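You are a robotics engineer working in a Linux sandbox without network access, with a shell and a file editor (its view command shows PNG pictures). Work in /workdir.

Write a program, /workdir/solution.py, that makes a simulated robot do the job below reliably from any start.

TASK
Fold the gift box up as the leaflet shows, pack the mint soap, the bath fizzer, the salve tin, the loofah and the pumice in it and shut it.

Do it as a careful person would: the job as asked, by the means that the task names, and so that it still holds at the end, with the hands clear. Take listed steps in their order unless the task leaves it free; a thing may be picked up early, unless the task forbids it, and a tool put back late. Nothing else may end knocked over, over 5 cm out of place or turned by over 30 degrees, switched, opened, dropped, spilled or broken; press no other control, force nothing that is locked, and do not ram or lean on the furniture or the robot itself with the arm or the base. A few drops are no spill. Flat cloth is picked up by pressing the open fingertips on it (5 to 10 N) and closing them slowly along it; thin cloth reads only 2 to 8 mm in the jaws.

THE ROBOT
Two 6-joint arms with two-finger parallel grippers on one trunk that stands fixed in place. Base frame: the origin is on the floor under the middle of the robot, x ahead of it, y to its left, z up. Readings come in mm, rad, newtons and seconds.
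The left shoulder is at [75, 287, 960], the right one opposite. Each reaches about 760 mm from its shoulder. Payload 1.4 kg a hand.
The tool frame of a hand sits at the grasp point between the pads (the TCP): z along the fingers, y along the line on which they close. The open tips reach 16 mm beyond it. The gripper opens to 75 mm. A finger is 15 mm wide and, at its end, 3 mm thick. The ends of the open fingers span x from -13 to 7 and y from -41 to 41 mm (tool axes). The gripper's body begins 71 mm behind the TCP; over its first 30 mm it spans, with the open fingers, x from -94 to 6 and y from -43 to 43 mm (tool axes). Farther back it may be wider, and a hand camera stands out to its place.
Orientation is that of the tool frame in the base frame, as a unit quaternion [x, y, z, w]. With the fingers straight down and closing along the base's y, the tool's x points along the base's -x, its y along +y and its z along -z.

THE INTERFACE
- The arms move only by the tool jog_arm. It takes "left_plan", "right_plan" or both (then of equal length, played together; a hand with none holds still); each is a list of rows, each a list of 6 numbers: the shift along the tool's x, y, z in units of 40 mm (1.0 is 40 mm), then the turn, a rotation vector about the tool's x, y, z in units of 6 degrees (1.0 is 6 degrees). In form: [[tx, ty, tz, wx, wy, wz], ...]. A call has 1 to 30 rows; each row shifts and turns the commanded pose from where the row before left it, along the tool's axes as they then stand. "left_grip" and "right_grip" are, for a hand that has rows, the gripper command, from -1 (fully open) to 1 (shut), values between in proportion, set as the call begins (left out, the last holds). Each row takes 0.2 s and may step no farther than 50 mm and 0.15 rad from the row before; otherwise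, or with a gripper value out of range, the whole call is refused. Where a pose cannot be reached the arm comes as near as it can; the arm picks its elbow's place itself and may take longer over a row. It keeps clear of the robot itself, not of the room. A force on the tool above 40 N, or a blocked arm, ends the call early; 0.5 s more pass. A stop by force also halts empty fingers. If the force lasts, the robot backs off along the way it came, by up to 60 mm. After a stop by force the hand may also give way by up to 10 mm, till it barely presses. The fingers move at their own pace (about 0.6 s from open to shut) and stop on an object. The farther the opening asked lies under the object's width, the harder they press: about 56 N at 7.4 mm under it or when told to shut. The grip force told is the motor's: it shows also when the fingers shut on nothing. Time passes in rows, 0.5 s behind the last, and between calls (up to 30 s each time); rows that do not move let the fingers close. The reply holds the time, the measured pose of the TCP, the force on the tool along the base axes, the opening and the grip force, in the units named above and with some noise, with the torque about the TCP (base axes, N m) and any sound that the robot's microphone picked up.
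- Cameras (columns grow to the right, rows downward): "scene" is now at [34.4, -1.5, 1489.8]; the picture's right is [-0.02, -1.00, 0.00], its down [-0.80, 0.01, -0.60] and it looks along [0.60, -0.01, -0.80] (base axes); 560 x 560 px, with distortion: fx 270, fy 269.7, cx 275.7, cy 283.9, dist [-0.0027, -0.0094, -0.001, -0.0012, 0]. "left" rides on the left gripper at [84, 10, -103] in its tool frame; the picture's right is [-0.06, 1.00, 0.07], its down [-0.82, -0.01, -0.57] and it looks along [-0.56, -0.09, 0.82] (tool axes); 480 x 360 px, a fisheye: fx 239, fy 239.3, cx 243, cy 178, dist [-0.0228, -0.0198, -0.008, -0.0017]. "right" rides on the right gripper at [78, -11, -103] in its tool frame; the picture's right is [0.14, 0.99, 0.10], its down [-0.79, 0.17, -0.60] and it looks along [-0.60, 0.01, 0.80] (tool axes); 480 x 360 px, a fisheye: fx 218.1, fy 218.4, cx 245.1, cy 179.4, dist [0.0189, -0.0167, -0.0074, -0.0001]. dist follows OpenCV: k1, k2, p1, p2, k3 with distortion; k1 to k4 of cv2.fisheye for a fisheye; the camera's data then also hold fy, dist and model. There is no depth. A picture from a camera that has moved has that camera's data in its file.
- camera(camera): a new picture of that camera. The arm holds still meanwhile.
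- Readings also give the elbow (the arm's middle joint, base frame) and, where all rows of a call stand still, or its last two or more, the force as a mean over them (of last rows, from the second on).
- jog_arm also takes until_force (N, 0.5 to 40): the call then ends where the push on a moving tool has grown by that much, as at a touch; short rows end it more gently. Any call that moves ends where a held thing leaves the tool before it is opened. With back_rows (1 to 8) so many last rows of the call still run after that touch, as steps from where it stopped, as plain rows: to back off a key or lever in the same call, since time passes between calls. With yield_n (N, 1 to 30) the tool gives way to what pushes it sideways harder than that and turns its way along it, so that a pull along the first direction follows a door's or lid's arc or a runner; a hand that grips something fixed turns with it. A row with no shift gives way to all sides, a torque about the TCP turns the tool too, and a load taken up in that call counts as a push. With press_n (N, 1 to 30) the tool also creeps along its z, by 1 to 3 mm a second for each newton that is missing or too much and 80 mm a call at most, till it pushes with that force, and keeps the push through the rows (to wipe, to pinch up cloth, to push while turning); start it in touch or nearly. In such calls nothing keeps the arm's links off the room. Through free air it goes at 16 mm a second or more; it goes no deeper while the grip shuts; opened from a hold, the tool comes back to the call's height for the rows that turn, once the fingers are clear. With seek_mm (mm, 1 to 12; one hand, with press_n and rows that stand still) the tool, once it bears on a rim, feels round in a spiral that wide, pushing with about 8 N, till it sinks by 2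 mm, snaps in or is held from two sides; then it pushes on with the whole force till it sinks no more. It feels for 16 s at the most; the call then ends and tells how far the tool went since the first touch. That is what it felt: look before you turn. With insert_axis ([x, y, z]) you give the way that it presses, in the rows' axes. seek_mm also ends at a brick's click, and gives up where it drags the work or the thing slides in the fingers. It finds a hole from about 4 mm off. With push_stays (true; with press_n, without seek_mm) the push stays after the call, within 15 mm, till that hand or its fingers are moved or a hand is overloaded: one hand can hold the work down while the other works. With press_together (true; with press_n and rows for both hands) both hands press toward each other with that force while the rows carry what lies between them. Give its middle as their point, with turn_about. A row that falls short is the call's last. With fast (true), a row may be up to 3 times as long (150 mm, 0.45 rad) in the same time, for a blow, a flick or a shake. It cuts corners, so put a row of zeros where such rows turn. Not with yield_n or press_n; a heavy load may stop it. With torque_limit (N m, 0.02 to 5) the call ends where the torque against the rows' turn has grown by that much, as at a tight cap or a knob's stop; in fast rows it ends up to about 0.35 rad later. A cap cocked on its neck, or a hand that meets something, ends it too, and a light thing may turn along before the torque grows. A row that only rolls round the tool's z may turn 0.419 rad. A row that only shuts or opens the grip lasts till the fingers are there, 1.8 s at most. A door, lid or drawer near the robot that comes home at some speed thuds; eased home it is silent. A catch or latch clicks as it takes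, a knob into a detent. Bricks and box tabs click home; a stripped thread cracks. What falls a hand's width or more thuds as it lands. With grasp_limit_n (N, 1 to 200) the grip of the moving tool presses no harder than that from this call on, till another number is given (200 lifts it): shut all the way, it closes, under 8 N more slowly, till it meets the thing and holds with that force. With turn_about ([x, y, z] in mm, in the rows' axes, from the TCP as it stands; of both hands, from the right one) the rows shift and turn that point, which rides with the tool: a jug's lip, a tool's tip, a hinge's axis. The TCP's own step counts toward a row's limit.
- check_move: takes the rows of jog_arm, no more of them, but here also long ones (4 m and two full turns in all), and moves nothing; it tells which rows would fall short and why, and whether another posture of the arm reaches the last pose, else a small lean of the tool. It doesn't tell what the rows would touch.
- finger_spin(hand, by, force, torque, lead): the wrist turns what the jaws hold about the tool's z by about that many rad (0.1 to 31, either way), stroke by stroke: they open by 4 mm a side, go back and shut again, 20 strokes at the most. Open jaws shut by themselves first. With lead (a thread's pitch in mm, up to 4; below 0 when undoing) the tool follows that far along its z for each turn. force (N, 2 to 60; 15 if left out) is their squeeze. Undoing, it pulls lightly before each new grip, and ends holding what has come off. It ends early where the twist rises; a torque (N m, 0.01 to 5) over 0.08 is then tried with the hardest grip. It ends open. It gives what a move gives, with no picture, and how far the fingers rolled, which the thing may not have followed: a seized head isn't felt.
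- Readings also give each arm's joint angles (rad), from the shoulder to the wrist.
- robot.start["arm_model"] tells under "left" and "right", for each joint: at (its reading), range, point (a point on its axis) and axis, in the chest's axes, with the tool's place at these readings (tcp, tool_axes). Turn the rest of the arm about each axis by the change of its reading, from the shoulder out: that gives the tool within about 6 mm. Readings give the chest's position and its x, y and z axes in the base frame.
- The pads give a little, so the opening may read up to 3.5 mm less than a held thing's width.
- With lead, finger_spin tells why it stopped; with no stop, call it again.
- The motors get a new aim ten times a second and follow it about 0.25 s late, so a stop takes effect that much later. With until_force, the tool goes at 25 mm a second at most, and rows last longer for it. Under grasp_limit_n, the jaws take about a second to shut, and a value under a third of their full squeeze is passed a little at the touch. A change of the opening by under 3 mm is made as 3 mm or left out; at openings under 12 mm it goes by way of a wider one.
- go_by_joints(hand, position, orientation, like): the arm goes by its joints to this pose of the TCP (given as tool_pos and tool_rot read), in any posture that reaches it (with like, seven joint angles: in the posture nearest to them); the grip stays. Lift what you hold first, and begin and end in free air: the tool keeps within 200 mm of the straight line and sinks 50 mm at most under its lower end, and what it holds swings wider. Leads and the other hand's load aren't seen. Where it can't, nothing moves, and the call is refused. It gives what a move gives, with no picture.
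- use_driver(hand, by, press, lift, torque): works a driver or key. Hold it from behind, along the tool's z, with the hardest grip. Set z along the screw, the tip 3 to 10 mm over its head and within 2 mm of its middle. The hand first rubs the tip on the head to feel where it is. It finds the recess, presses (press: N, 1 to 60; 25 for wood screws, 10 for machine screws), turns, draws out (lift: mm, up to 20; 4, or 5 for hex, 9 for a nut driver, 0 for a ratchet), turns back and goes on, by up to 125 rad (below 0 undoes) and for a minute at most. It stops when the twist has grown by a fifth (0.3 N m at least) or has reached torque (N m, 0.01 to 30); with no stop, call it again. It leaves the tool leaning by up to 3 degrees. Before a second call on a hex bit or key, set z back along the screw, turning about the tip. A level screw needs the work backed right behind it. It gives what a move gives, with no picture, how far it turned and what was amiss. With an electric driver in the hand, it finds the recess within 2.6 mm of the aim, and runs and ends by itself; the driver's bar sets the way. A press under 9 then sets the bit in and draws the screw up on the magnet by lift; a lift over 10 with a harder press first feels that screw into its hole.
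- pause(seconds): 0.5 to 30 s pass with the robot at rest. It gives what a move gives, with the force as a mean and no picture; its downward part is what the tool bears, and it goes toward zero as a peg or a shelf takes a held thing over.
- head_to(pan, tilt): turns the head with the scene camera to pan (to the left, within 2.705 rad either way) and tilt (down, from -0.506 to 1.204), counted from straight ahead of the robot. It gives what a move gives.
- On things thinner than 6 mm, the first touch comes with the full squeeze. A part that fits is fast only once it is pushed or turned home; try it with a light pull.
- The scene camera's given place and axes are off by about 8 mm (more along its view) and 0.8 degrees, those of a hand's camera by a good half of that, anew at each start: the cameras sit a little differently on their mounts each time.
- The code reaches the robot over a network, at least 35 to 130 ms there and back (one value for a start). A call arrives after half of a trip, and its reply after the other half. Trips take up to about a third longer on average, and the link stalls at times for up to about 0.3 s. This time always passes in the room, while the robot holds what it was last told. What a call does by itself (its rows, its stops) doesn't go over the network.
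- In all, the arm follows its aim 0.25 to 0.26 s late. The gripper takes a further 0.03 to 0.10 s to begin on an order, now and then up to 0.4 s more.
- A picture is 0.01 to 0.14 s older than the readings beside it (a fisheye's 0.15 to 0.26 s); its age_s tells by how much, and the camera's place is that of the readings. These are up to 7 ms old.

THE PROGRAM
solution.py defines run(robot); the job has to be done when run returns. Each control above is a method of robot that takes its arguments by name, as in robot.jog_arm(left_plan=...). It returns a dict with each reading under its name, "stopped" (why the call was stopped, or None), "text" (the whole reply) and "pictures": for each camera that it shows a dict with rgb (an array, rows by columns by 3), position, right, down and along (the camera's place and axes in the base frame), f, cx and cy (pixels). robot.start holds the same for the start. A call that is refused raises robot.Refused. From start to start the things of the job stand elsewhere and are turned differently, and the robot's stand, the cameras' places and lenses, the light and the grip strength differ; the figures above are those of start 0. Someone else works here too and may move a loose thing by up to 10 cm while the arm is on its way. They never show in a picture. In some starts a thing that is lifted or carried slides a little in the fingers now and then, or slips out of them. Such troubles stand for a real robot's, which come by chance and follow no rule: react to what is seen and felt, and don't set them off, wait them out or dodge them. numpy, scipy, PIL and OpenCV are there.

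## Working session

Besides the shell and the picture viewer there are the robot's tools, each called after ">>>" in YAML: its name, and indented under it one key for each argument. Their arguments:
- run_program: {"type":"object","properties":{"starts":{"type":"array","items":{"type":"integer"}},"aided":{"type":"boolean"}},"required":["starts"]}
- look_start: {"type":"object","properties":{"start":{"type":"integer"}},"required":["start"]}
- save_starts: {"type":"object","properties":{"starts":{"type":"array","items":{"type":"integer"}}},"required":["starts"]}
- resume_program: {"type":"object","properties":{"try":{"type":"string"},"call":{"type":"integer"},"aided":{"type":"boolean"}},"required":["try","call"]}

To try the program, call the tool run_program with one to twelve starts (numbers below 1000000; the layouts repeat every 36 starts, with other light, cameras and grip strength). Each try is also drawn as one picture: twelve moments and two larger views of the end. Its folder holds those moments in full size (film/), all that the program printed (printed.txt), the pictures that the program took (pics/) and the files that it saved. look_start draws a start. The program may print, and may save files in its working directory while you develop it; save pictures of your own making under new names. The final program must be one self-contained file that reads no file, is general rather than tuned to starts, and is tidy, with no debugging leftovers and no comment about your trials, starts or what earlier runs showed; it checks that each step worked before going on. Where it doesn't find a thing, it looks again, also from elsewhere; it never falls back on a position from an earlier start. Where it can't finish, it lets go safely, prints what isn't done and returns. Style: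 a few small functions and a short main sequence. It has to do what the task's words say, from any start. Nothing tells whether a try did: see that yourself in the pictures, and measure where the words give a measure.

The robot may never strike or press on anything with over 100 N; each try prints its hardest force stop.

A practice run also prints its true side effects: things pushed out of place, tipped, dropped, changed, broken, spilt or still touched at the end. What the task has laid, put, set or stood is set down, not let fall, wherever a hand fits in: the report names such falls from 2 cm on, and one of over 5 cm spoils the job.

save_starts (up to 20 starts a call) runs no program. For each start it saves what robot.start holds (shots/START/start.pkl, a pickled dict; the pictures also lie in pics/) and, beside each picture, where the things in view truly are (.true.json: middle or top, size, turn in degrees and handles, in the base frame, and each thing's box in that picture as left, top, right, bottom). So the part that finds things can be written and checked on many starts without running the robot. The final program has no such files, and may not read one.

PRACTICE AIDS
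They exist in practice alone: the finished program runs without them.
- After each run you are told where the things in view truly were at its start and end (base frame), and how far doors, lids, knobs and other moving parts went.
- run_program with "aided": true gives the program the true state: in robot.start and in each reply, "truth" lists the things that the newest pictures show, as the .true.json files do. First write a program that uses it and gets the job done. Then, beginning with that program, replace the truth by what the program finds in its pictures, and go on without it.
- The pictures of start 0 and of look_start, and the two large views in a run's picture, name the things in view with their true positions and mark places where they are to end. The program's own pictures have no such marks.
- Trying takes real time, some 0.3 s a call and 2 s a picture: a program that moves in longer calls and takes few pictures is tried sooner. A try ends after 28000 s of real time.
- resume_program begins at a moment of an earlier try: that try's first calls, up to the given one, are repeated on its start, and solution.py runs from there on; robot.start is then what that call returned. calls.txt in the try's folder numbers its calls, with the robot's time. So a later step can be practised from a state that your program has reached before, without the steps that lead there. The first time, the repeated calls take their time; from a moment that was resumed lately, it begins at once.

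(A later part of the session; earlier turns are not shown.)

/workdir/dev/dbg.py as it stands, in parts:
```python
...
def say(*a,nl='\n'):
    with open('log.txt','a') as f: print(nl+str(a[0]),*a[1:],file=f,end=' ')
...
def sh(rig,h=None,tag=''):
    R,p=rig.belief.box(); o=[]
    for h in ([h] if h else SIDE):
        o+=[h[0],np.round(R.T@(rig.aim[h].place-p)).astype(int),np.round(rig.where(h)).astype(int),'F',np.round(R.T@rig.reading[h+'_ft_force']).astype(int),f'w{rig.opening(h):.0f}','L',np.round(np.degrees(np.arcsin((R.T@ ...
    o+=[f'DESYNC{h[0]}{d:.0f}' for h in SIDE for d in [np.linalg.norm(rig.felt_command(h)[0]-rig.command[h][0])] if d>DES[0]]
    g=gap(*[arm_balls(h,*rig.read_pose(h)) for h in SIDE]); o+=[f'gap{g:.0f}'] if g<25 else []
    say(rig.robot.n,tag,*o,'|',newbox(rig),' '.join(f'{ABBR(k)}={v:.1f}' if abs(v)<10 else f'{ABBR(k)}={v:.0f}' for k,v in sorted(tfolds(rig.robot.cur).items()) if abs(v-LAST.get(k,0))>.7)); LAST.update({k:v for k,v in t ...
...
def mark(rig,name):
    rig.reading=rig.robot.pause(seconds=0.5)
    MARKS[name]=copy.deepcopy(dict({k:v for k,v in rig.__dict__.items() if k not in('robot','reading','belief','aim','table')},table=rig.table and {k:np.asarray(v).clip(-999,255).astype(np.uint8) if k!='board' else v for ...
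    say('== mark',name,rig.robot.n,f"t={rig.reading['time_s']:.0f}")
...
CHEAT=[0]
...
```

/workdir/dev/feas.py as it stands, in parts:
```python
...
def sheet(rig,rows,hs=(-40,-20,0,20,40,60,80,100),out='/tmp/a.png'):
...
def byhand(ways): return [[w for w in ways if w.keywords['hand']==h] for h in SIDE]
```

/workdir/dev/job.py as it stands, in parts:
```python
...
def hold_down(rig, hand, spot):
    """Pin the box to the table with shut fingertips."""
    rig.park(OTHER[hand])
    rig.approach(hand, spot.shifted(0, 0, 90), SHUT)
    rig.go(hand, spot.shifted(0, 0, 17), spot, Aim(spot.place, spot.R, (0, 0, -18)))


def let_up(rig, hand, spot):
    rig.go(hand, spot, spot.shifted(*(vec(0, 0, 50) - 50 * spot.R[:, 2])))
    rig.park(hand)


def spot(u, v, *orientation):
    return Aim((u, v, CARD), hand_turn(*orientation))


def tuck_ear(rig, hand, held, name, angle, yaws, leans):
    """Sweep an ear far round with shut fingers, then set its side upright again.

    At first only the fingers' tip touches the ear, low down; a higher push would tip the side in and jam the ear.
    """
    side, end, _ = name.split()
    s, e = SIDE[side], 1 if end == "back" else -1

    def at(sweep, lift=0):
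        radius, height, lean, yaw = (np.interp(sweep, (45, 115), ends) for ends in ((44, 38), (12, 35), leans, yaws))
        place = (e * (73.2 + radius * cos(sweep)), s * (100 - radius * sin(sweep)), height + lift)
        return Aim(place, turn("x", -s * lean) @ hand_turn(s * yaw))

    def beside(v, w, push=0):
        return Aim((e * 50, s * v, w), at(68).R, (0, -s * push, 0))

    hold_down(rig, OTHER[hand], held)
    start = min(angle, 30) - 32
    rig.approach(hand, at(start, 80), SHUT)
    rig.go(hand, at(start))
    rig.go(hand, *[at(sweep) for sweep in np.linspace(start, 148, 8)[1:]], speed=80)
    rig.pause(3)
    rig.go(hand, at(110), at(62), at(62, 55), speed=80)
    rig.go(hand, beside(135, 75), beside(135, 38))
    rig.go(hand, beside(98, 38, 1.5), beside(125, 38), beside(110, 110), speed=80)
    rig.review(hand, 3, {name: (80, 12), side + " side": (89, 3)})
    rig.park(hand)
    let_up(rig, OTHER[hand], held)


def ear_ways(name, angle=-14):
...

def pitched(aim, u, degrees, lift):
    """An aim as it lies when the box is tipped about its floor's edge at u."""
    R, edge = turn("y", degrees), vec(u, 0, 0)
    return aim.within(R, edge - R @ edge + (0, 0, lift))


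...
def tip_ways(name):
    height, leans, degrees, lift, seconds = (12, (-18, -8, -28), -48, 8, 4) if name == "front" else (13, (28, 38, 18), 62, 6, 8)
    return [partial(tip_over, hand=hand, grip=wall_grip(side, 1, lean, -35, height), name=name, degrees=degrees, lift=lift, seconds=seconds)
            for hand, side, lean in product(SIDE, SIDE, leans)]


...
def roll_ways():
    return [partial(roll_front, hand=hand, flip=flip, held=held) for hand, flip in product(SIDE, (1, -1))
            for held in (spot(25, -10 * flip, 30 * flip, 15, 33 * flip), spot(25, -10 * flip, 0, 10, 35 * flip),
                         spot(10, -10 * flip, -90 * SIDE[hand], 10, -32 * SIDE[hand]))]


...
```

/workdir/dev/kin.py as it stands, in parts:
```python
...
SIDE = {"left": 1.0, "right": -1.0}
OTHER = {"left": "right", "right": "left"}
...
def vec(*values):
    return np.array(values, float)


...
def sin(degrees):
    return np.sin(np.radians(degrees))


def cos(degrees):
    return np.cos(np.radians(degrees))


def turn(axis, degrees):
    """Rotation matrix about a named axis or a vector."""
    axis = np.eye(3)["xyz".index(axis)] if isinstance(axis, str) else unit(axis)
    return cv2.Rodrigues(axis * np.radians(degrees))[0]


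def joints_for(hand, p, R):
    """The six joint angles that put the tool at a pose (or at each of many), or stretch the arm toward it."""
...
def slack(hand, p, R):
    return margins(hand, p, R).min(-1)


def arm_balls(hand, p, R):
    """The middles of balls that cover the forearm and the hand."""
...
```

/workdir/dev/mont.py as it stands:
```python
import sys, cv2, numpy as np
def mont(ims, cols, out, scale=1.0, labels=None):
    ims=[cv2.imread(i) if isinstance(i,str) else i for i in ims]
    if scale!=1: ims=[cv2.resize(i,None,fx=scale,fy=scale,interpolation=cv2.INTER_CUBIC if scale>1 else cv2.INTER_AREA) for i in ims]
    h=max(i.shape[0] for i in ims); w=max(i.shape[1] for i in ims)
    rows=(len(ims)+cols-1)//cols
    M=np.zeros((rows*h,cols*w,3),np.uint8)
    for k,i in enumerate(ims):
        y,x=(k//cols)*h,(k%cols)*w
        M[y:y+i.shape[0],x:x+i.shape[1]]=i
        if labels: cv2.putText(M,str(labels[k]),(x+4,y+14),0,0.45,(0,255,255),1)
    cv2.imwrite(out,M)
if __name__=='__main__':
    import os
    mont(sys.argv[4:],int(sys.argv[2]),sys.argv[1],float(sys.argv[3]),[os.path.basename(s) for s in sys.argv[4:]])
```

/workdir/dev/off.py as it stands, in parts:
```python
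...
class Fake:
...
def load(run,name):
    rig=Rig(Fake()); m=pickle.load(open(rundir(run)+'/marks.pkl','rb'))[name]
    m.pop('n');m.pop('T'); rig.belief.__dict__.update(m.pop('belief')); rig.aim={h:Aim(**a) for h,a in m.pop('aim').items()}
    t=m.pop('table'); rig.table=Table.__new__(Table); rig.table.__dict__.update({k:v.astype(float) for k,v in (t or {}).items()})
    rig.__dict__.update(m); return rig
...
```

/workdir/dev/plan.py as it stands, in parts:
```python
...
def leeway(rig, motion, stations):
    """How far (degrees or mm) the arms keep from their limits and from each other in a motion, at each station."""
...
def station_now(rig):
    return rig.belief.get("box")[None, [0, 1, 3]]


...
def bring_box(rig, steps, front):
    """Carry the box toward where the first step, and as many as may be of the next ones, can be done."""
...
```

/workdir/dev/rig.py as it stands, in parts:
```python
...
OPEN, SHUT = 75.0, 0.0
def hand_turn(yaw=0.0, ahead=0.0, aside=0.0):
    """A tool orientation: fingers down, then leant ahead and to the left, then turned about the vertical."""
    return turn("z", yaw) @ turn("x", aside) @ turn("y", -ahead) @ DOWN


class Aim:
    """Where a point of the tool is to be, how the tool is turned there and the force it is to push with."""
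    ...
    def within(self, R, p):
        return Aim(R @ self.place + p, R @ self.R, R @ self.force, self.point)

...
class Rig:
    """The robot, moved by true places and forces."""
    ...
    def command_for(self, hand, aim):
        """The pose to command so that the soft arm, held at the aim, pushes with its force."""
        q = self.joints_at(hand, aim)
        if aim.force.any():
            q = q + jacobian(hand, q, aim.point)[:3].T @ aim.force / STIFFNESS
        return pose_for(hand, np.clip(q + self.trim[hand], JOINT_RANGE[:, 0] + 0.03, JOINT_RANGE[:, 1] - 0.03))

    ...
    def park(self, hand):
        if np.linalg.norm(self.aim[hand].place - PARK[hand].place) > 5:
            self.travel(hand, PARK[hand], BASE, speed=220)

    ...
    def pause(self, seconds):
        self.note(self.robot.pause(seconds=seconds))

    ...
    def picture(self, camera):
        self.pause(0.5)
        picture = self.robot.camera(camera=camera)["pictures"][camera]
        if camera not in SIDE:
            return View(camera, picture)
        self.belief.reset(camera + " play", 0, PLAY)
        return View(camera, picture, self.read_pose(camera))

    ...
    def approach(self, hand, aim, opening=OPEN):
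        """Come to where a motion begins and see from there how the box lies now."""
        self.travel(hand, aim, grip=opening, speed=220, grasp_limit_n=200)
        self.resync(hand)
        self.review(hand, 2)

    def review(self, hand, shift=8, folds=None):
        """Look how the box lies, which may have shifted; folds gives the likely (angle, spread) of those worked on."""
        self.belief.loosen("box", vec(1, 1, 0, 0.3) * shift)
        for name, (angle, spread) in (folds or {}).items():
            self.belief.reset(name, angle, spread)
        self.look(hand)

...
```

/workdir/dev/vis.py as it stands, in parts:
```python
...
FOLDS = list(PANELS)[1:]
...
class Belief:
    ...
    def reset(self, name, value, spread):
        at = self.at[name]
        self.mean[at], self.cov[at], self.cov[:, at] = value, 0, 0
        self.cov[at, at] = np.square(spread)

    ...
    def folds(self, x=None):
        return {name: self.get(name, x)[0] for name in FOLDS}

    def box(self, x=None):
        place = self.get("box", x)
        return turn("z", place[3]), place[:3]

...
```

```bash
cd /workdir && cat dev/pack.py dev/mk.py dev/off.py dev/L dev/P dev/F dev/feas.py dev/dry.py
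```

```text
TREAT_COUNT = 5
GRASP = vec(0, 0, 6)
PLACES = np.array(list(product(np.arange(-33, 48, 4), np.arange(-60, 61, 4), [CARD])))


def finger_points(aim, opening):
    """Points on the outer edges of the fingers."""
    z = np.arange(16.0, -60, -6)
    y = opening / 2 + np.interp(-z, (-16, 8, 28, 48), (3, 5.5, 14, 23))
    points = np.concatenate([np.c_[x + 0 * z, s * y, z] for x in (6, z - 21) for s in (1, -1)])
    return (points - aim.point) @ aim.R.T + aim.place


def clearance(points, treats):
    """How far sets of points keep from the treats and from the box's walls."""
    u, v, w = np.moveaxis(points, -1, 0)
    rooms = [np.maximum(abs(np.maximum(abs(u - 1) - 74, abs(v) - 98)) - 4, w - 54)]
    rooms += [np.maximum(treat.room(points), w - treat.place[2] - 26) for treat in treats]
    return np.min(rooms, (0, -1))


def treat_grip(place, yaw, ahead, aside):
    return Aim(place + (0, 0, 13 + abs(aside) / 2), hand_turn(yaw, ahead, aside), point=GRASP)


def reach_left(rig, hand, aim, shifts):
    """What the arm has to spare at an aim and above it, for each of some shifts."""
    box_R, box_p = rig.belief.box()
    p, R = aim.pose(box_R, box_p)
    p, R = p + shifts @ box_R.T, np.broadcast_to(R, (len(shifts), 3, 3))
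    return np.minimum(slack(hand, p, R), slack(hand, p + (0, 0, 65), R)) - 5


def best_pick(rig, hand, lean, treat, others):
    """The score and the aim of the best grip with a lean; an oblong treat is best taken across."""
    def rated(skew):
        aim = treat_grip(treat.place, treat.heading + skew, *lean)
        room = clearance(finger_points(aim, span(treat, aim) + 20), others)
        return min(reach_left(rig, hand, aim, np.zeros((1, 3)))[0], 6) + min(room, 4) - (span(treat, aim) - treat.width) / 2, aim

    return max(map(rated, range(0, 360, 15)), key=lambda pick: pick[0])


def span(treat, aim):
    """The treat's size between the fingers."""
    return treat.width + (treat.length - treat.width) * abs(aim.R[:, 1] @ turn("z", treat.heading)[:, 0])


def best_put(rig, hand, lean, treat, lengthwise, packed):
    """The score and the aim of the best free place in the box, corners first, and the treat as it will lie there."""
    def rated(yaw):
        aim, heading = treat_grip(vec(0, 0, 0), yaw, *lean), yaw + 90 * lengthwise
        end = turn("z", heading)[:, 0] * (treat.length - treat.width) / 2
        fits = (abs(PLACES - (7, 0, 0)) + abs(end) + treat.width / 2 <= (58, 78, 99)).all(1)
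        fingers = finger_points(aim, (treat.length if lengthwise else treat.width) + 8)
        rooms = [clearance(PLACES[:, None] + fingers, packed), reach_left(rig, hand, aim, PLACES)]
        rooms += [other.room(PLACES + way * end) - treat.width / 2 + 3 for other in packed for way in (1, -1)]
        score = np.min(rooms, 0).clip(max=5) + 0.08 * abs(PLACES - (7, 0, 0)).sum(1) - 99 * ~fits
        place = PLACES[score.argmax()]
        return score.max(), aim.shifted(*place), Treat(place, heading, treat.length, treat.width)

    return max(map(rated, range(0, 360, 15)), key=lambda put: put[0])


def plan_transfer(rig, treat, others, packed):
    """The hand, the aims for picking and putting and the treat's new place; the hand keeps its lean, so the treat stays level."""
    best = (-np.inf,)
    for ahead, aside, hand in product((0, 10, -10, 20, -20, 30, -30, 38), (0, 8, -8), ("right", "left")):
        score, pick = best_pick(rig, hand, (ahead, aside), treat, others + packed)
        score -= 0.13 * abs(ahead) + 0.25 * abs(aside) + (hand == "left")
        if score + 13 > best[0]:
            lengthwise = span(treat, pick) > treat.width + 0.9 * (treat.length - treat.width)
            more, put, laid = best_put(rig, hand, (ahead, aside), treat, lengthwise, packed)
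            if score + more > best[0]:
                best = (score + more, hand, pick, put, laid)
    return best[1:]


def seen_treats(rig, view, middle, reach):
    """The treats that a picture shows round a place, in the box's frame, each on the level it lies on."""
    (R, p), eye = rig.belief.box(), rig.belief.camera(view)[1]
    treats = spot_treats(rig.belief, view, R @ vec(*middle[:2], BOARD_HEIGHT) + p, reach, 2 if reach > 200 else 1.5)
    for treat in treats:
        on_board = (abs((treat.place - (*rig.table.board[:2], 0)) @ turn("z", rig.table.board[2]))[:2] < BOARD.max(0)).all()
        ray = treat.place + (0, 0, TREAT_HEIGHT) - eye
        treat.place = R.T @ (treat.place - (0 if on_board else BOARD_HEIGHT - 2) * ray / ray[2] - p)
        treat.heading -= rig.belief.get("box")[3]
    return [treat for treat in treats if treat.score > 0.5]


def loose_treats(rig, packed, mistaken):
    """The treats that are not packed yet, seen from the head or else with a hand's camera."""
    def unknown(treats):
        return [treat for treat in treats if all(other.room(treat.place) > 0 for other in packed + mistaken)]

    view = overview(rig)
    rig.table.find_board(rig.belief, view)
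    R, p = rig.belief.box()
    board = R.T @ (vec(*rig.table.board[:2], p[2]) - p)
    treats = [treat for treat in unknown(seen_treats(rig, view, 0.6 * board, 380)) if treat.score > 0.62]
    for share in (0, 0.4, 0.8, 1.1):
        if not treats:
            rig.travel("right", Aim(p + R @ (share * board) + (40, 0, 150), DOWN), BASE, grip=OPEN)
            treats = unknown(seen_treats(rig, rig.picture("right"), share * board, 150))
    return treats[:TREAT_COUNT - len(packed)]


def transfer(rig, treat, hand, pick, put):
    """Take a treat with a gentle grip, carry it over the wall and set it down."""
    size = span(treat, pick)
    rig.park(OTHER[hand])
    rig.travel(hand, pick.shifted(0, 0, 65), grip=size + 20)
    rig.go(hand, pick.shifted(0, 0, 28))
    rig.settle(hand)
    rig.go(hand, pick)
    rig.grip(hand, SHUT, 10)
    rig.check(hand, 12, size + 6)
    rig.go(hand, pick.shifted(0, 0, 67 - treat.place[2]))
    rig.travel(hand, put.shifted(0, 0, 64))
    rig.go(hand, put.shifted(0, 0, 28))
    rig.settle(hand)
    rig.go(hand, put, speed=80)
    rig.check(hand, 12, size + 6)
    rig.grip(hand, max(treat.width, rig.opening(hand)) + 8)
    rig.go(hand, put.shifted(0, 0, 90))


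def pack(rig):
    """Put the treats in the box, the biggest first."""
    packed, mistaken = [], []
    for _ in range(4 * TREAT_COUNT):
        try:
            treats = loose_treats(rig, packed, mistaken)
            if not treats:
                mistaken.clear()
                continue
            treat = max(treats, key=lambda treat: treat.length)
            others = [other for other in treats if other is not treat]
            hand, pick, _, _ = plan_transfer(rig, treat, others, packed)
            rig.park(OTHER[hand])
            rig.travel(hand, pick.shifted(0, 0, 80), grip=OPEN, speed=220, grasp_limit_n=200)
            rig.resync(hand)
            near = seen_treats(rig, rig.picture(hand), treat.place, 22)
            if not near:
                mistaken.append(treat)
                continue
            *way, laid = plan_transfer(rig, near[0], others, packed)
            transfer(rig, near[0], *way)
            packed.append(laid)
        except Stopped:
            rig.let_go()
        if len(packed) == TREAT_COUNT:
            return
    raise Unfinished(f"only {len(packed)} of the {TREAT_COUNT} treats are in the box")


def look_into(rig, yaw):
    rig.approach("right", Aim((15, 0, 100), hand_turn(yaw, 12)))


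def pack_ways():
    return [partial(look_into, yaw=yaw) for yaw in (-30, 0, 30, 60)]
import zlib,sys,pickle,base64,glob,os
exp=sys.argv[1]; res='None'; st='None'
if len(sys.argv)>2:
    run=glob.glob(f'/workdir/runs/{int(sys.argv[2].split("_")[0]):03d}_start{sys.argv[2].split("_")[1] if "_" in sys.argv[2] else "*"}')[0]; m=pickle.load(open(run+'/marks.pkl','rb'))[sys.argv[3]]
    res=repr(base64.b64encode(zlib.compress(pickle.dumps(m)))); st=repr(sys.argv[3]); print(os.path.basename(run),'call',m['n'])
parts=[p for p in ('kin','vis','find','rig','plan','job','pack','dbg') if os.path.exists(f'/workdir/dev/{p}.py')]
open('/workdir/solution.py','w').write(''.join(open(f'/workdir/dev/{p}.py').read() for p in parts)+f'RESUME={res}\nSTAGE={st}\n'+open(f'/workdir/dev/{exp}.py').read())
import sys,pickle,json,glob,copy,os; sys.path.insert(0,'/workdir/dev')
for _f in ('kin','vis','find','rig','plan','job','pack'):
    if os.path.exists(f'/workdir/dev/{_f}.py'): exec(compile(open(f'/workdir/dev/{_f}.py').read(),f'/workdir/dev/{_f}.py','exec'))
np.set_printoptions(precision=1,suppress=True,linewidth=200)
from mont import mont
O=hand_turn
class Fake:
    def __init__(s):
        s.start=pickle.load(open('/workdir/shots/27/start.pkl','rb'))
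def rundir(run): return glob.glob(f'/workdir/runs/{run:03d}_*')[0]
def load(run,name):
    rig=Rig(Fake()); m=pickle.load(open(rundir(run)+'/marks.pkl','rb'))[name]
    m.pop('n');m.pop('T'); rig.belief.__dict__.update(m.pop('belief')); rig.aim={h:Aim(**a) for h,a in m.pop('aim').items()}
    t=m.pop('table'); rig.table=Table.__new__(Table); rig.table.__dict__.update({k:v.astype(float) for k,v in (t or {}).items()})
    rig.__dict__.update(m); return rig
def logs(run): return pickle.load(open(rundir(run)+'/log.pkl','rb'))
def view_of(e): return View(e['name'],e['pic'],e['tool'])
ITEMS=('pumice','mint soap','loofah','salve tin','bath fizzer')
def shot(s,cam='scene'):
    st=pickle.load(open(f'/workdir/shots/{s}/start.pkl','rb'))
    tr=json.load(open(glob.glob(f'/workdir/shots/{s}/pics/*{cam}*.true.json')[0])); tr=tr if isinstance(tr,list) else tr.get('things',tr)
    return st,{t['name']:t for t in tr}
def draw_treats(B,v,mid,reach,found,cell=1.5):
    steps=np.arange(-reach-20,reach+20,cell); grid=np.stack(np.meshgrid(steps,steps,indexing='ij'),-1)+mid[:2]
    im=from_above(B,v,grid,mid[2]+11)[...,::-1].astype(np.uint8).copy()
    for t in found:
        c=((t.place[:2]-grid[0,0])/cell)[::-1].astype(int)
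        cv2.ellipse(im,(int(c[0]),int(c[1])),(int(t.length/2/cell),int(t.width/2/cell)),90-t.heading,0,360,(0,0,255) if t.score>.5 else (255,0,0),1)
        cv2.putText(im,f'{t.score*100:.0f}',(int(c[0])-8,int(c[1])+4),0,0.4,(0,0,0),1)
    return im
#!/bin/bash
for d in $(ls -d /workdir/runs/* | tail -${1:-1}); do echo; echo "##### $(basename $d)"; sed 's/  */ /g; s/\[ /[/g; s/ \]/]/g; s/( /(/g; s/ )/)/g; s/left/L/g; s/right/R/g' $d/log.txt | cut -c1-${2:-210}; done
#!/usr/bin/env python3
import cv2,glob,sys,os
sys.path.insert(0,'/workdir/dev')
from mont import mont
run=sorted(glob.glob('/workdir/runs/*'))[-1] if sys.argv[1]=='-' else glob.glob(f'/workdir/runs/*{sys.argv[1]}*')[-1]
f=sorted(glob.glob(run+'/pics/*.png')); ix=[int(a) for a in sys.argv[2:]]
if not ix: print([(i,os.path.basename(x)[:-4]) for i,x in enumerate(f)]); sys.exit()
im=[cv2.imread(f[i]) for i in ix]
mont([cv2.resize(i[170:350,160:400],(480,360),interpolation=cv2.INTER_CUBIC) if i.shape[0]==560 else i for i in im],min(3,len(ix)) if len(ix)!=4 else 2,'/tmp/a.png',1,[os.path.basename(f[i]) for i in ix])
#!/usr/bin/env python3
import cv2,glob,sys,os
sys.path.insert(0,'/workdir/dev')
from mont import mont
run=sorted(glob.glob('/workdir/runs/*'))[-1] if sys.argv[1]=='-' else glob.glob(f'/workdir/runs/*{sys.argv[1]}*')[-1]
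f=sorted(glob.glob(run+'/film/*')); ix=[int(a) for a in sys.argv[2:]]
print([os.path.basename(x)[:-4] for x in f])
im=[cv2.imread(f[i]) for i in ix]; h,w=im[0].shape[:2]
mont([i[int(h*.17):int(h*.62),int(w*.28):int(w*.68)] for i in im],min(3,len(ix)),'/tmp/a.png',1.8,[os.path.basename(f[i]) for i in ix])
exec(open('/workdir/dev/off.py').read())
XS,YS=np.arange(220,521,15),np.arange(-60,441,15)
def sheet(rig,rows,hs=(-40,-20,0,20,40,60,80,100),out='/tmp/a.png'):
    ims=[];lab=[]
    for name,groups in rows.items():
        for h in hs:
            st=np.array(list(product(XS,YS,[h])),float); im=np.zeros((len(XS),len(YS),3),np.uint8)
            for c,ways in zip((1,2,0),groups):
                a=np.max([leeway(rig,w,st) for w in ways],0).reshape(im.shape[:2]); im[...,c]=np.where(a>7,120+np.clip(a-7,0,13)*10,0)
            im=cv2.resize(im[::-1,::-1],None,fx=5,fy=5,interpolation=cv2.INTER_NEAREST)
            for x in (300,400,500): im[(XS[-1]-x)*5//15+2,::3]=160
            for y in (0,100,200,300,400): im[::3,(YS[-1]-y)*5//15+2]=160
            im[0]=255; im[:,0]=255; ims.append(im); lab.append(f'{name} {h}')
    mont(ims,len(hs),out,1,lab)
def byhand(ways): return [[w for w in ways if w.keywords['hand']==h] for h in SIDE]
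exec(open('/workdir/dev/off.py').read())
import time
LEAF={5:(75,82,207,58),6:(55,55,166,38),7:(8,50,133,45),8:(130,40,234,48),12:(70,56,191,56),20:(72,54,180,48),22:(105,62,208,73),23:(110,72,232,70),24:(50,42,156,35),25:(70,42,195,40),26:(150,50,253,55),27:(85,52,203,60),31:(75,68,185,62),32:(75,80,187,55)}
def layout(s):
    st,T=shot(s); v=View('scene',st['pictures']['scene']); b=T['gift box']; rig=Rig(Fake()); B=rig.belief
    B.reset('box',(*b['centre'],(b['yaw']+240)%360-150),1); t=rig.table=Table(B,v)
    top=(t.inside>0).astype(np.uint8); top[MAP[...,0]>560]=0
    pts=np.argwhere(top>0); near=np.array([(pts[pts[:,1]==c,0].min(),c) for c in range(130,235) if (pts[:,1]==c).any()]); k=np.polyfit(near[:,1],near[:,0],1)
    I,J=np.indices(top.shape); top=((I>np.polyval(k,J))&(MAP[...,0]>195)).astype(np.uint8)
    th=t.mask([BOARD],t.board)
    c0,r0,c1,r1=LEAF.get(s,(60,30,250,30)); a,bb=vec(900-3.5*r0,700-3.5*c0),vec(900-3.5*r1,700-3.5*c1)
    th|=t.mask([np.array([a,bb,bb+(300,0),a+(300,0)])],(0,0,0))
    t.inside,t.clear=(CELL*cv2.distanceTransform(a,cv2.DIST_L2,5) for a in (top,1-th)); return rig
OUT=[]
def carry(rig,hand,side,grip,station):
    rig.belief.mean[rig.belief.at['box']]=np.insert(station,2,rig.belief.get('box')[2]); OUT.append('[%d %d %d]'%tuple(station))
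def can(rig,tag,ways,*later,front=-20,**folds):
    for _ in range(4):
        if max(leeway(rig,w,station_now(rig))[0] for w in ways)>=ENOUGH and room_at(rig,station_now(rig),front)[0]>0: break
        try: bring_box(rig,[ways,*later],front)
        except Unfinished: tag='**'+tag.upper()+'**'; break
    else: tag='??'+tag
    OUT.append(tag)
    for k,v in folds.items(): rig.belief.reset(k.replace('_',' '),v,0)
def dry(s):
    rig=layout(s); OUT[:]=[str(s),'[%d %d %d]'%tuple(station_now(rig)[0])]; t=time.time()
    OUT.append('/'.join('%.0f'%min(max(leeway(rig,w,station_now(rig))[0] for w in crease_ways(n+' side',a,90)) for a in (0,30)) for n in SIDE))
    rig.belief.reset(('left' if OUT[-1][0]!='-' or s==34 else 'right')+' side',65,0)
    can(rig,'ls',crease_ways('left side',70,90),crease_ways('right side',70,90),left_side=88)
    can(rig,'rs',crease_ways('right side',70,90),right_side=88)
    E=['left back ear','right back ear','left front ear','right front ear']
    for k,n in enumerate(E): can(rig,''.join(w[0] for w in n.split()[:2]),ear_ways(n),*[ear_ways(x) for x in E[k+1:]],tip_ways('front'),roll_ways(),**{n:82})
    can(rig,'t',tip_ways('front'),roll_ways(),front=-115); can(rig,'ro',roll_ways(),front=-115); [rig.belief.reset(k,90,0) for k in ('front','top','inner')]
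    can(rig,'lw',crease_ways('left wing',70,90),crease_ways('right wing',70,90),front=20,left_wing=90); can(rig,'rw',crease_ways('right wing',70,90),front=20,right_wing=90)
    can(rig,'f',crease_ways('flap',30,72),crease_ways('flap',70,72),tip_ways('back'),front=20,flap=72); can(rig,'b',tip_ways('back'),shut_ways(),front=20,back=15)
    can(rig,'sh',shut_ways(),pack_ways(),front=-76)
    return ' '.join(OUT)+' %.0fs'%(time.time()-t)
if __name__=='__main__':
    from multiprocessing import Pool
    with Pool(2) as p: R=p.map(dry,[int(a) for a in sys.argv[1:]] or range(36),1)
    open('/tmp/dry.txt','w').write('\n'.join(R))
    for r in R:
        w=r.split(); bad=[x for x in w if x[:2] in('**','??')]; first=max(map(float,w[4].split('/')))
        if bad or first<8 or len(R)<8: print(r if len(R)<8 else ' '.join(w[:5]+bad))
    print('carries',[r.count('[')-1 for r in R],'time',max(int(r.split()[-1][:-1]) for r in R))
```

```bash
cd /workdir && dev/L 3 200
```

```text
##### 086_start0

20 see R #5 0.83 0.4s [416.4 147. 741.6 31.] err [5 -2 1] -0.0 
23 see R #6 0.83 0.4s [417.2 147.5 739.1 31.1] err [4 -2 3] -0.1 
== mark survey 25 t=42 
25 lift L L side -> ls=18 
38 lift L L side 
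 !! 47 stopped stopped in row 4 (L hand): the force on the tool passed its limit at 40 N (the readings are from after the stop); the commanded pose is now the measured one 
RECOVER 
53 scoop L L side (ls=116) -> ls=64 
69 carry L L [429 131 30] > [372 229 0] 
83 bend L L side (lbe=-28 lfe=-28 ls=148) -> lbe=-13 lfe=-13 ls=88 
98 lift L R side -> rs=19 
112 lift L R side -> rs=28 
125 scoop L R side (rs=119) -> rs=65 
141 bend L R side (rbe=-29 rfe=-28 rs=148) -> rbe=-14 rfe=-13 rs=88 
== mark sides 157 t=217 
158 tuck L L back ear (lbe=147) -> lbe=84 
178 carry L L [374 236 -2] > [300 172 -10] 
191 tuck R R back ear (rbe=150) -> rbe=85 
211 carry L L [300 174 -11] > [396 153 10] 
225 tuck L L front ear (lfe=21) -> 
245 tuck R R front ear (rfe=17) -> 
== mark ears 266 t=414 

##### 086_start14

17 see R #4 0.87 0.3s [449. 100.3 740.3 -12.] err [1 -7 0] -0.0 
20 see R #5 0.83 0.5s [449.1 100.4 740. -12.] err [0 -7 0] -0.0 
23 see R #6 0.67 0.9s [449. 100.3 740.5 -12.] err [1 -7 0] -0.0 
== mark survey 25 t=44 
25 lift L L side -> ls=12 
39 lift L L side -> ls=25 
52 scoop L L side (ls=117) -> ls=64 
68 carry L L [451 90 -12] > [408 115 -30] 
82 bend L L side (lbe=-32 lfe=-32 ls=149) -> lbe=-15 lfe=-15 ls=89 
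97 lift L R side -> rs=18 
111 lift L R side -> rs=30 
125 scoop L R side (rs=117) -> rs=64 
141 bend L R side (rbe=-28 rfe=-28 rs=148) -> rbe=-13 rfe=-13 rs=88 
== mark sides 157 t=221 
157 carry L L [418 114 -29] > [408 58 -10] 
172 tuck L L back ear (lbe=141) -> lbe=80 
192 tuck R R back ear (rbe=146 rs=78) -> rbe=83 rs=88 
212 tuck L L front ear (lfe=16) -> 
232 tuck R R front ear (rfe=16) -> 
== mark ears 253 t=402 

##### 086_start32

== mark survey 25 t=41 
25 lift L L side -> ls=19 
38 lift L L side -> ls=31 
54 scoop L L side (ls=117) -> ls=64 
70 bend L L side (lbe=-32 lfe=-32 ls=149) -> lbe=-16 lfe=-15 ls=89 
85 lift L R side -> rs=18 
98 lift L R side -> rs=29 
111 scoop L R side (rs=118) -> rs=65 
127 bend L R side (rbe=-33 rfe=-33 rs=149) -> rbe=-16 rfe=-16 rs=89 
== mark sides 142 t=191 
143 tuck L L back ear (lbe=146 ls=78) -> lbe=83 ls=89 
163 carry L R [327 238 3] > [264 267 60] 
177 tuck L R back ear (rbe=142 rs=78) -> rbe=81 rs=89 
197 carry L R [261 268 60] > [324 248 -20] 
211 tuck L L front ear (lfe=155) -> lfe=88 
231 carry L R [327 248 -20] > [312 172 40] 
244 tuck R R front ear (rfe=131) -> rfe=74 
== mark ears 265 t=410 
265 carry L L [310 173 40] > [324 210 50] 
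278 tip L front (front=31 rbe=67) -> front=11 
== mark tip 293 t=446 
293 carry L L [316 209 51] > [336 191 50] 
306 roll R 
 !! 311 L hand out of reach, approached as far as the arm can row 7 (row 7: the arm would meet the robot's body; short by 23.0 mm and 0.087 rad) () -> rs=86 
== mark roll 340 t=511 
```

```bash
cd /workdir && cat > dev/e2.py <<'E'
def main(rig):
    CHEAT[0]=1; LAST['off']=rig.off; VERB[0]=0; DES[0]=80
    _t=tuck_ear
    bring_box(rig,[ear_ways('left back ear'),ear_ways('right back ear'),ear_ways('left front ear'),ear_ways('right front ear'),tip_ways('front'),roll_ways()],-20); mark(rig,'there')
    ws=ear_ways('left front ear',rig.belief.folds()['left front ear']); sc=[leeway(rig,w,station_now(rig))[0]-0.01*k for k,w in enumerate(ws)]; w=ws[int(np.argmax(sc))]
    say({k:v for k,v in w.keywords.items() if k!='held'})
    _go=Rig.go
    def go(rig,hand,*aims,**k):
        for a in aims:
            _go(rig,hand,a,**k)
            if len(aims)>5: rig.picture('scene'); sh(rig,hand)
    Rig.go=go
    w(rig)
E
python3 dev/mk.py e2 86_14 sides
```

```text
086_start14 call 157
```

>>> resume_program:
  try: "086_start14"
  call: 157
  aided: true

```text
start 14: the program ran to its end; ended at 306 s after 73 calls; force stops 0; side effects: none; picture: runs/087_start14/film.png
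truly, at the start (base frame, mm): gift box middle [448.0, 93.0, 742.0], turned -102.0 degrees; mint soap middle [311.0, -315.0, 760.0], turned 122.0 degrees; gift box inside top [450.0, 93.0, 744.0], turned -102.0 degrees; bath fizzer middle [267.0, -259.0, 761.0], turned -169.0 degrees; salve tin middle [352.0, -253.0, 760.0], turned -32.0 degrees; loofah middle [316.0, -189.0, 762.0]; pumice middle [378.0, -155.0, 760.0], turned -165.0 degrees; gift box right front ear middle [323.0, -4.0, 742.0], turned to -0.0 degrees (shut 90.0, open 0.0); treats board middle [339.0, -226.0, 745.0], turned 135.0 degrees; gift box inner wall middle [295.0, 126.0, 742.0], turned to -0.0 degrees (shut 90.0, open 0.0); gift box wall top middle [322.0, 120.0, 742.0], turned to -0.0 degrees (shut 90.0, open 0.0); gift box front wall middle [349.0, 115.0, 742.0], turned to -0.0 degrees (shut 90.0, open 0.0); gift box right side middle [423.0, -25.0, 742.0], turned to 0.0 degrees (shut 90.0, open 0.0); gift box right back ear middle [521.0, -46.0, 742.0], turned to 0.0 degrees (shut 90.0, open 0.0); gift box left front ear middle [374.0, 233.0, 742.0], turned to -0.0 degrees (shut 90.0, open 0.0); gift box back wall middle [547.0, 72.0, 742.0], turned to -0.0 degrees (shut 90.0, open 0.0)
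truly, at the end (base frame, mm): gift box middle [403.0, 50.0, 742.0], turned -100.0 degrees; mint soap middle [311.0, -315.0, 760.0], turned 122.0 degrees; gift box inside top [405.0, 49.0, 744.0], turned -100.0 degrees; bath fizzer middle [267.0, -259.0, 761.0], turned -169.0 degrees; salve tin middle [352.0, -253.0, 760.0], turned -32.0 degrees; loofah middle [316.0, -189.0, 762.0]; pumice middle [378.0, -155.0, 760.0], turned -165.0 degrees; treats board middle [339.0, -226.0, 745.0], turned 135.0 degrees; gift box left front ear middle [320.0, 154.0, 767.0], turned to 18.2 degrees (shut 90.0, open 0.0)
truly, parts that move: gift box right front ear turns from 90 (shut) to 0 (open) degrees: -0 at the start, -27.6 to 0.1 on the way, -12.6 at the end; gift box inner wall turns from 90 (shut) to 0 (open) degrees: -0 at the start, -0 to -0 on the way, 0 at the end; gift box wall top turns from 90 (shut) to 0 (open) degrees: -0 at the start, -0 to 2.5 on the way, 1.3 at the end; gift box front wall turns from 90 (shut) to 0 (open) degrees: -0 at the start, -3.1 to 0.2 on the way, 0 at the end; gift box right side turns from 90 (shut) to 0 (open) degrees: 0 at the start, 0 to 147.6 on the way, 87.6 at the end; gift box right back ear turns from 90 (shut) to 0 (open) degrees: 0 at the start, -27.8 to 0.3 on the way, -12.9 at the end; gift box left front ear turns from 90 (shut) to 0 (open) degrees: -0 at the start, -31.5 to 39.8 on the way, 18.2 at the end; gift box back wall turns from 90 (shut) to 0 (open) degrees: -0 at the start, -0 to 0.8 on the way, 0 at the end
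```

```bash
cd /workdir && dev/L 1 200
```

```text
##### 087_start14

157 carry L L [418 114 -29] > [408 58 -10] 
== mark there 171 t=240 
{'hand': 'L', 'name': 'L front ear', 'angle': np.float64(-14.7), 'yaws': (50, -35), 'leans': (25, 6)} 
193 l [-115 114 12] [-117 116 10] F [1 1 -1] w0 L [0 -25] | [1 -7 0] -0.0 lfe=-14 ls=88 rbe=-13 rfe=-13 rs=88 
196 l [-117 93 12] [-118 96 10] F [0 1 0] w0 L [0 -25] | lfe=11 
199 l [-108 74 12] [-112 76 12] F [-1 1 0] w0 L [0 -25] | lfe=35 
202 l [-91 62 18] [-111 79 12] F [-3 5 0] w0 L [-4 -16] | lfe=40 ls=93 
205 l [-72 60 28] [-100 101 21] F [-3 9 0] w0 L [-6 -4] | [1 -7 1] -0.0 tilt1 front=-3.1 ls=97 top=2.5 
208 l [-54 67 35] [-85 109 34] F [-2 8 0] w0 L [-6 2] | [1 -8 1] -0.0 tilt1 front=-2.1 lfe=38 ls=96 
211 l [-41 80 35] [-76 106 39] F [-4 4 3] w0 L [-7 0] | [1 -8 0] -0.0 front=-0.0 lfe=36 ls=93 top=1.3 (lbe=-15) 
```

```bash
cd /workdir && python3 - <<'E'
s=open('dev/job.py').read()
a=s.index('def tuck_ear'); b=s.index('def pitched')
s=s[:a]+'''def pushing(yaw, direction, slant=0):
    """A hand leant just so far along a push that the tapering fingers' front slants no more than given."""
    R = hand_turn(yaw)
    taper = np.degrees(np.arctan(max(-R[:, 0] @ direction, 0) + 0.3 * abs(R[:, 1] @ direction)))
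    return turn(np.cross(direction, (0, 0, 1)), max(taper - slant, 0)) @ R


def tuck_ear(rig, hand, held, name, angle, yaw):
    """Sweep an ear far round with shut fingers, then set its side upright again.

    At first only the fingers' tip touches the ear, low down; a higher push would tip the side in and jam the ear.
    """
    side, end, _ = name.split()
    s, e = SIDE[side], 1 if end == "back" else -1

    def at(sweep, lift=0):
        radius, height = np.interp(sweep, (45, 115), (45, 40)), np.interp(sweep, (30, 75, 110), (12, 32, 35))
        place = (e * (73.2 + radius * cos(sweep)), s * (100 - radius * sin(sweep)), height + lift)
        return Aim(place, pushing(s * yaw, -vec(e * sin(sweep), s * cos(sweep), 0), np.interp(sweep, (65, 95, 148), (-4, 18, 35))))

    def beside(v, w, push=0):
        return Aim((e * 50, s * v, w), at(0).R, (0, -s * push, 0))

    hold_down(rig, OTHER[hand], held)
    start = min(angle, 30) - 32
    rig.approach(hand, at(start, 80), SHUT)
    rig.go(hand, at(start))
    rig.go(hand, *[at(sweep) for sweep in np.linspace(start, 148, 9)[1:]], speed=80)
    rig.pause(3)
    rig.go(hand, at(110), at(62), at(62, 55), speed=80)
    rig.go(hand, beside(135, 75), beside(135, 38))
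    rig.go(hand, beside(98, 38, 1.5), beside(125, 38), beside(110, 110), speed=80)
    rig.review(hand, 3, {name: (80, 12), side + " side": (89, 3)})
    rig.park(hand)
    let_up(rig, OTHER[hand], held)


def ear_ways(name, angle=-14):
    yaws = (0, 25, 50, 85, -25) if "back" in name else (75, 100, 130, 160, 55, 35)
    holds = [(hand, spot(0, -10 * s, s * yaw, 10, 35 * s)) for yaw in (10, -20, 40, 70) for hand, s in SIDE.items()]
    holds += [("left", spot(-160, -50, yaw, 35)) for yaw in (0, 45, 90)]
    return [partial(tuck_ear, hand=hand, held=held, name=name, angle=angle, yaw=yaw) for yaw in yaws for hand, held in holds]


'''+s[b:]
open('dev/job.py','w').write(s)
E
cat > /tmp/f.py <<'E'
exec(open('/workdir/dev/feas.py').read())
rig=Rig(Fake()); rig.belief.reset('box',(390,150,740,0),1)
print(pushing(0,vec(1,0,0))[:,2], pushing(0,vec(0,-1,0))[:,2])
sheet(rig,{''.join(w[0] for w in n.split()):byhand(ear_ways(n)) for n in FOLDS if 'ear' in n}|{'roll':byhand(roll_ways())})
E
python3 /tmp/f.py
```

```text
[ 0.7  0.  -0.7] [ 0.  -0.3 -1. ]
```

View /tmp/a.png

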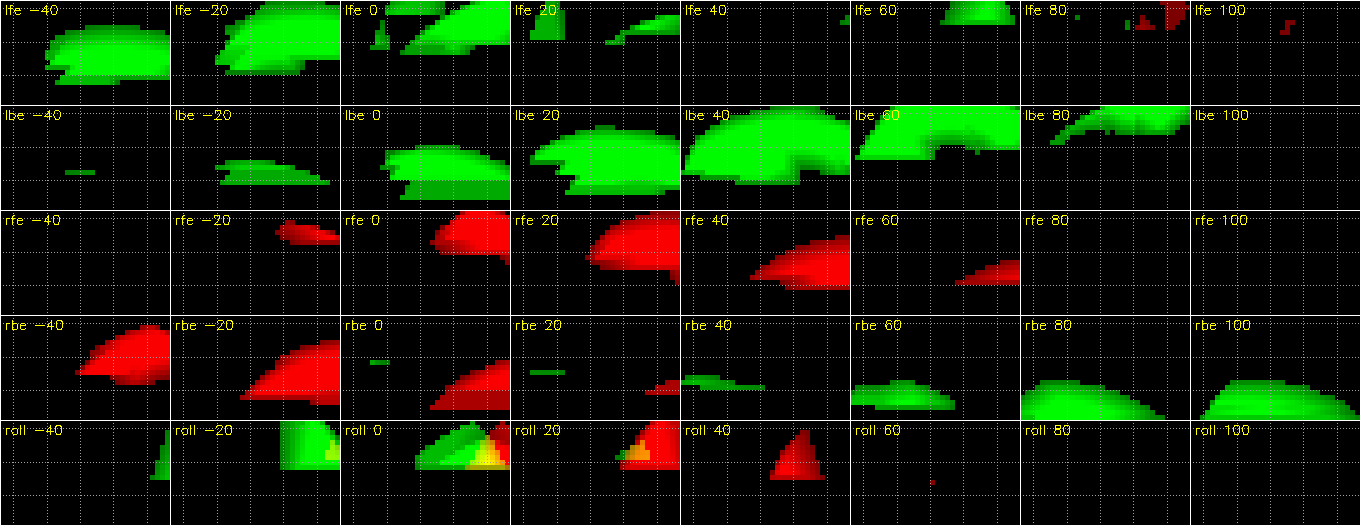

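```bash
cd /workdir && sed -i "s|def rundir(run): return .*|def rundir(run): return glob.glob('/workdir/runs/%03d_start%s'%(int(str(run).split('_')[0]),(str(run)+'_*').split('_')[1]))[0]|" dev/off.py && cat > /tmp/f.py <<'E'
exec(open('/workdir/dev/feas.py').read())
rig=load('86_32','roll'); print(station_now(rig))
ws=roll_ways(); sc=[leeway(rig,w,station_now(rig))[0] for w in ws]; w=ws[int(np.argmax(sc))]; print(np.round(sc),w.keywords['hand'],w.keywords['flip'])
h=w.keywords['held']; 
for F in (0,10,18):
    a=Aim(h.place,h.R,(0,0,-F)).within(*rig.belief.box()); p,R=rig.command_for('left',a)
    print(F,p,np.degrees(joints_for('left',p,R)),slack('left',p,R)); print(np.round(arm_balls('left',p,R)).astype(int).tolist())
E
python3 /tmp/f.py; grep -n "^ *31[01] " runs/086_start32/calls.txt | cut -c1-300
```

```text
[[336.4 194.1  50.3]]
[ -66.  -39. -123.  -92.  -68. -125.   -4.  -26.  -18.    5.   11.  -16.] right -1
0 [331.6 218.6 748.9] [  2.1  23.  158.9 -33.8  77.5  56. ] 16.034709934175616
[[183, 296, 1203], [194, 295, 1154], [204, 295, 1104], [214, 294, 1055], [224, 294, 1005], [235, 294, 956], [323, 290, 931], [229, 177, 823], [245, 227, 857], [296, 282, 856], [274, 292, 893], [325, 237, 776], [316, 317, 818], [351, 285, 848], [276, 263, 808], [310, 231, 838]]
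10 [293.3 230.6 725.4] [  2.1  24.9 160.1 -27.6  81.2  54.6] 8.030265760099553
[[191, 295, 1199], [199, 295, 1150], [206, 295, 1100], [214, 294, 1050], [222, 294, 1000], [230, 294, 950], [313, 291, 911], [203, 182, 811], [224, 230, 845], [275, 285, 841], [258, 293, 882], [291, 247, 754], [288, 323, 803], [328, 290, 825], [247, 270, 796], [286, 236, 818]]
18 [260.1 240.4 711.4] [  2.1  26.4 161.  -22.7  84.1  53.5] -14.0748507865992
[[197, 295, 1196], [203, 295, 1146], [209, 295, 1096], [214, 294, 1046], [220, 294, 996], [225, 294, 946], [303, 291, 897], [181, 187, 805], [207, 232, 839], [256, 288, 832], [245, 293, 874], [262, 255, 741], [265, 328, 794], [307, 294, 809], [223, 275, 789], [264, 241, 804]]
310:310 464.3 s camera
311:311 466.3 s jog_arm
```

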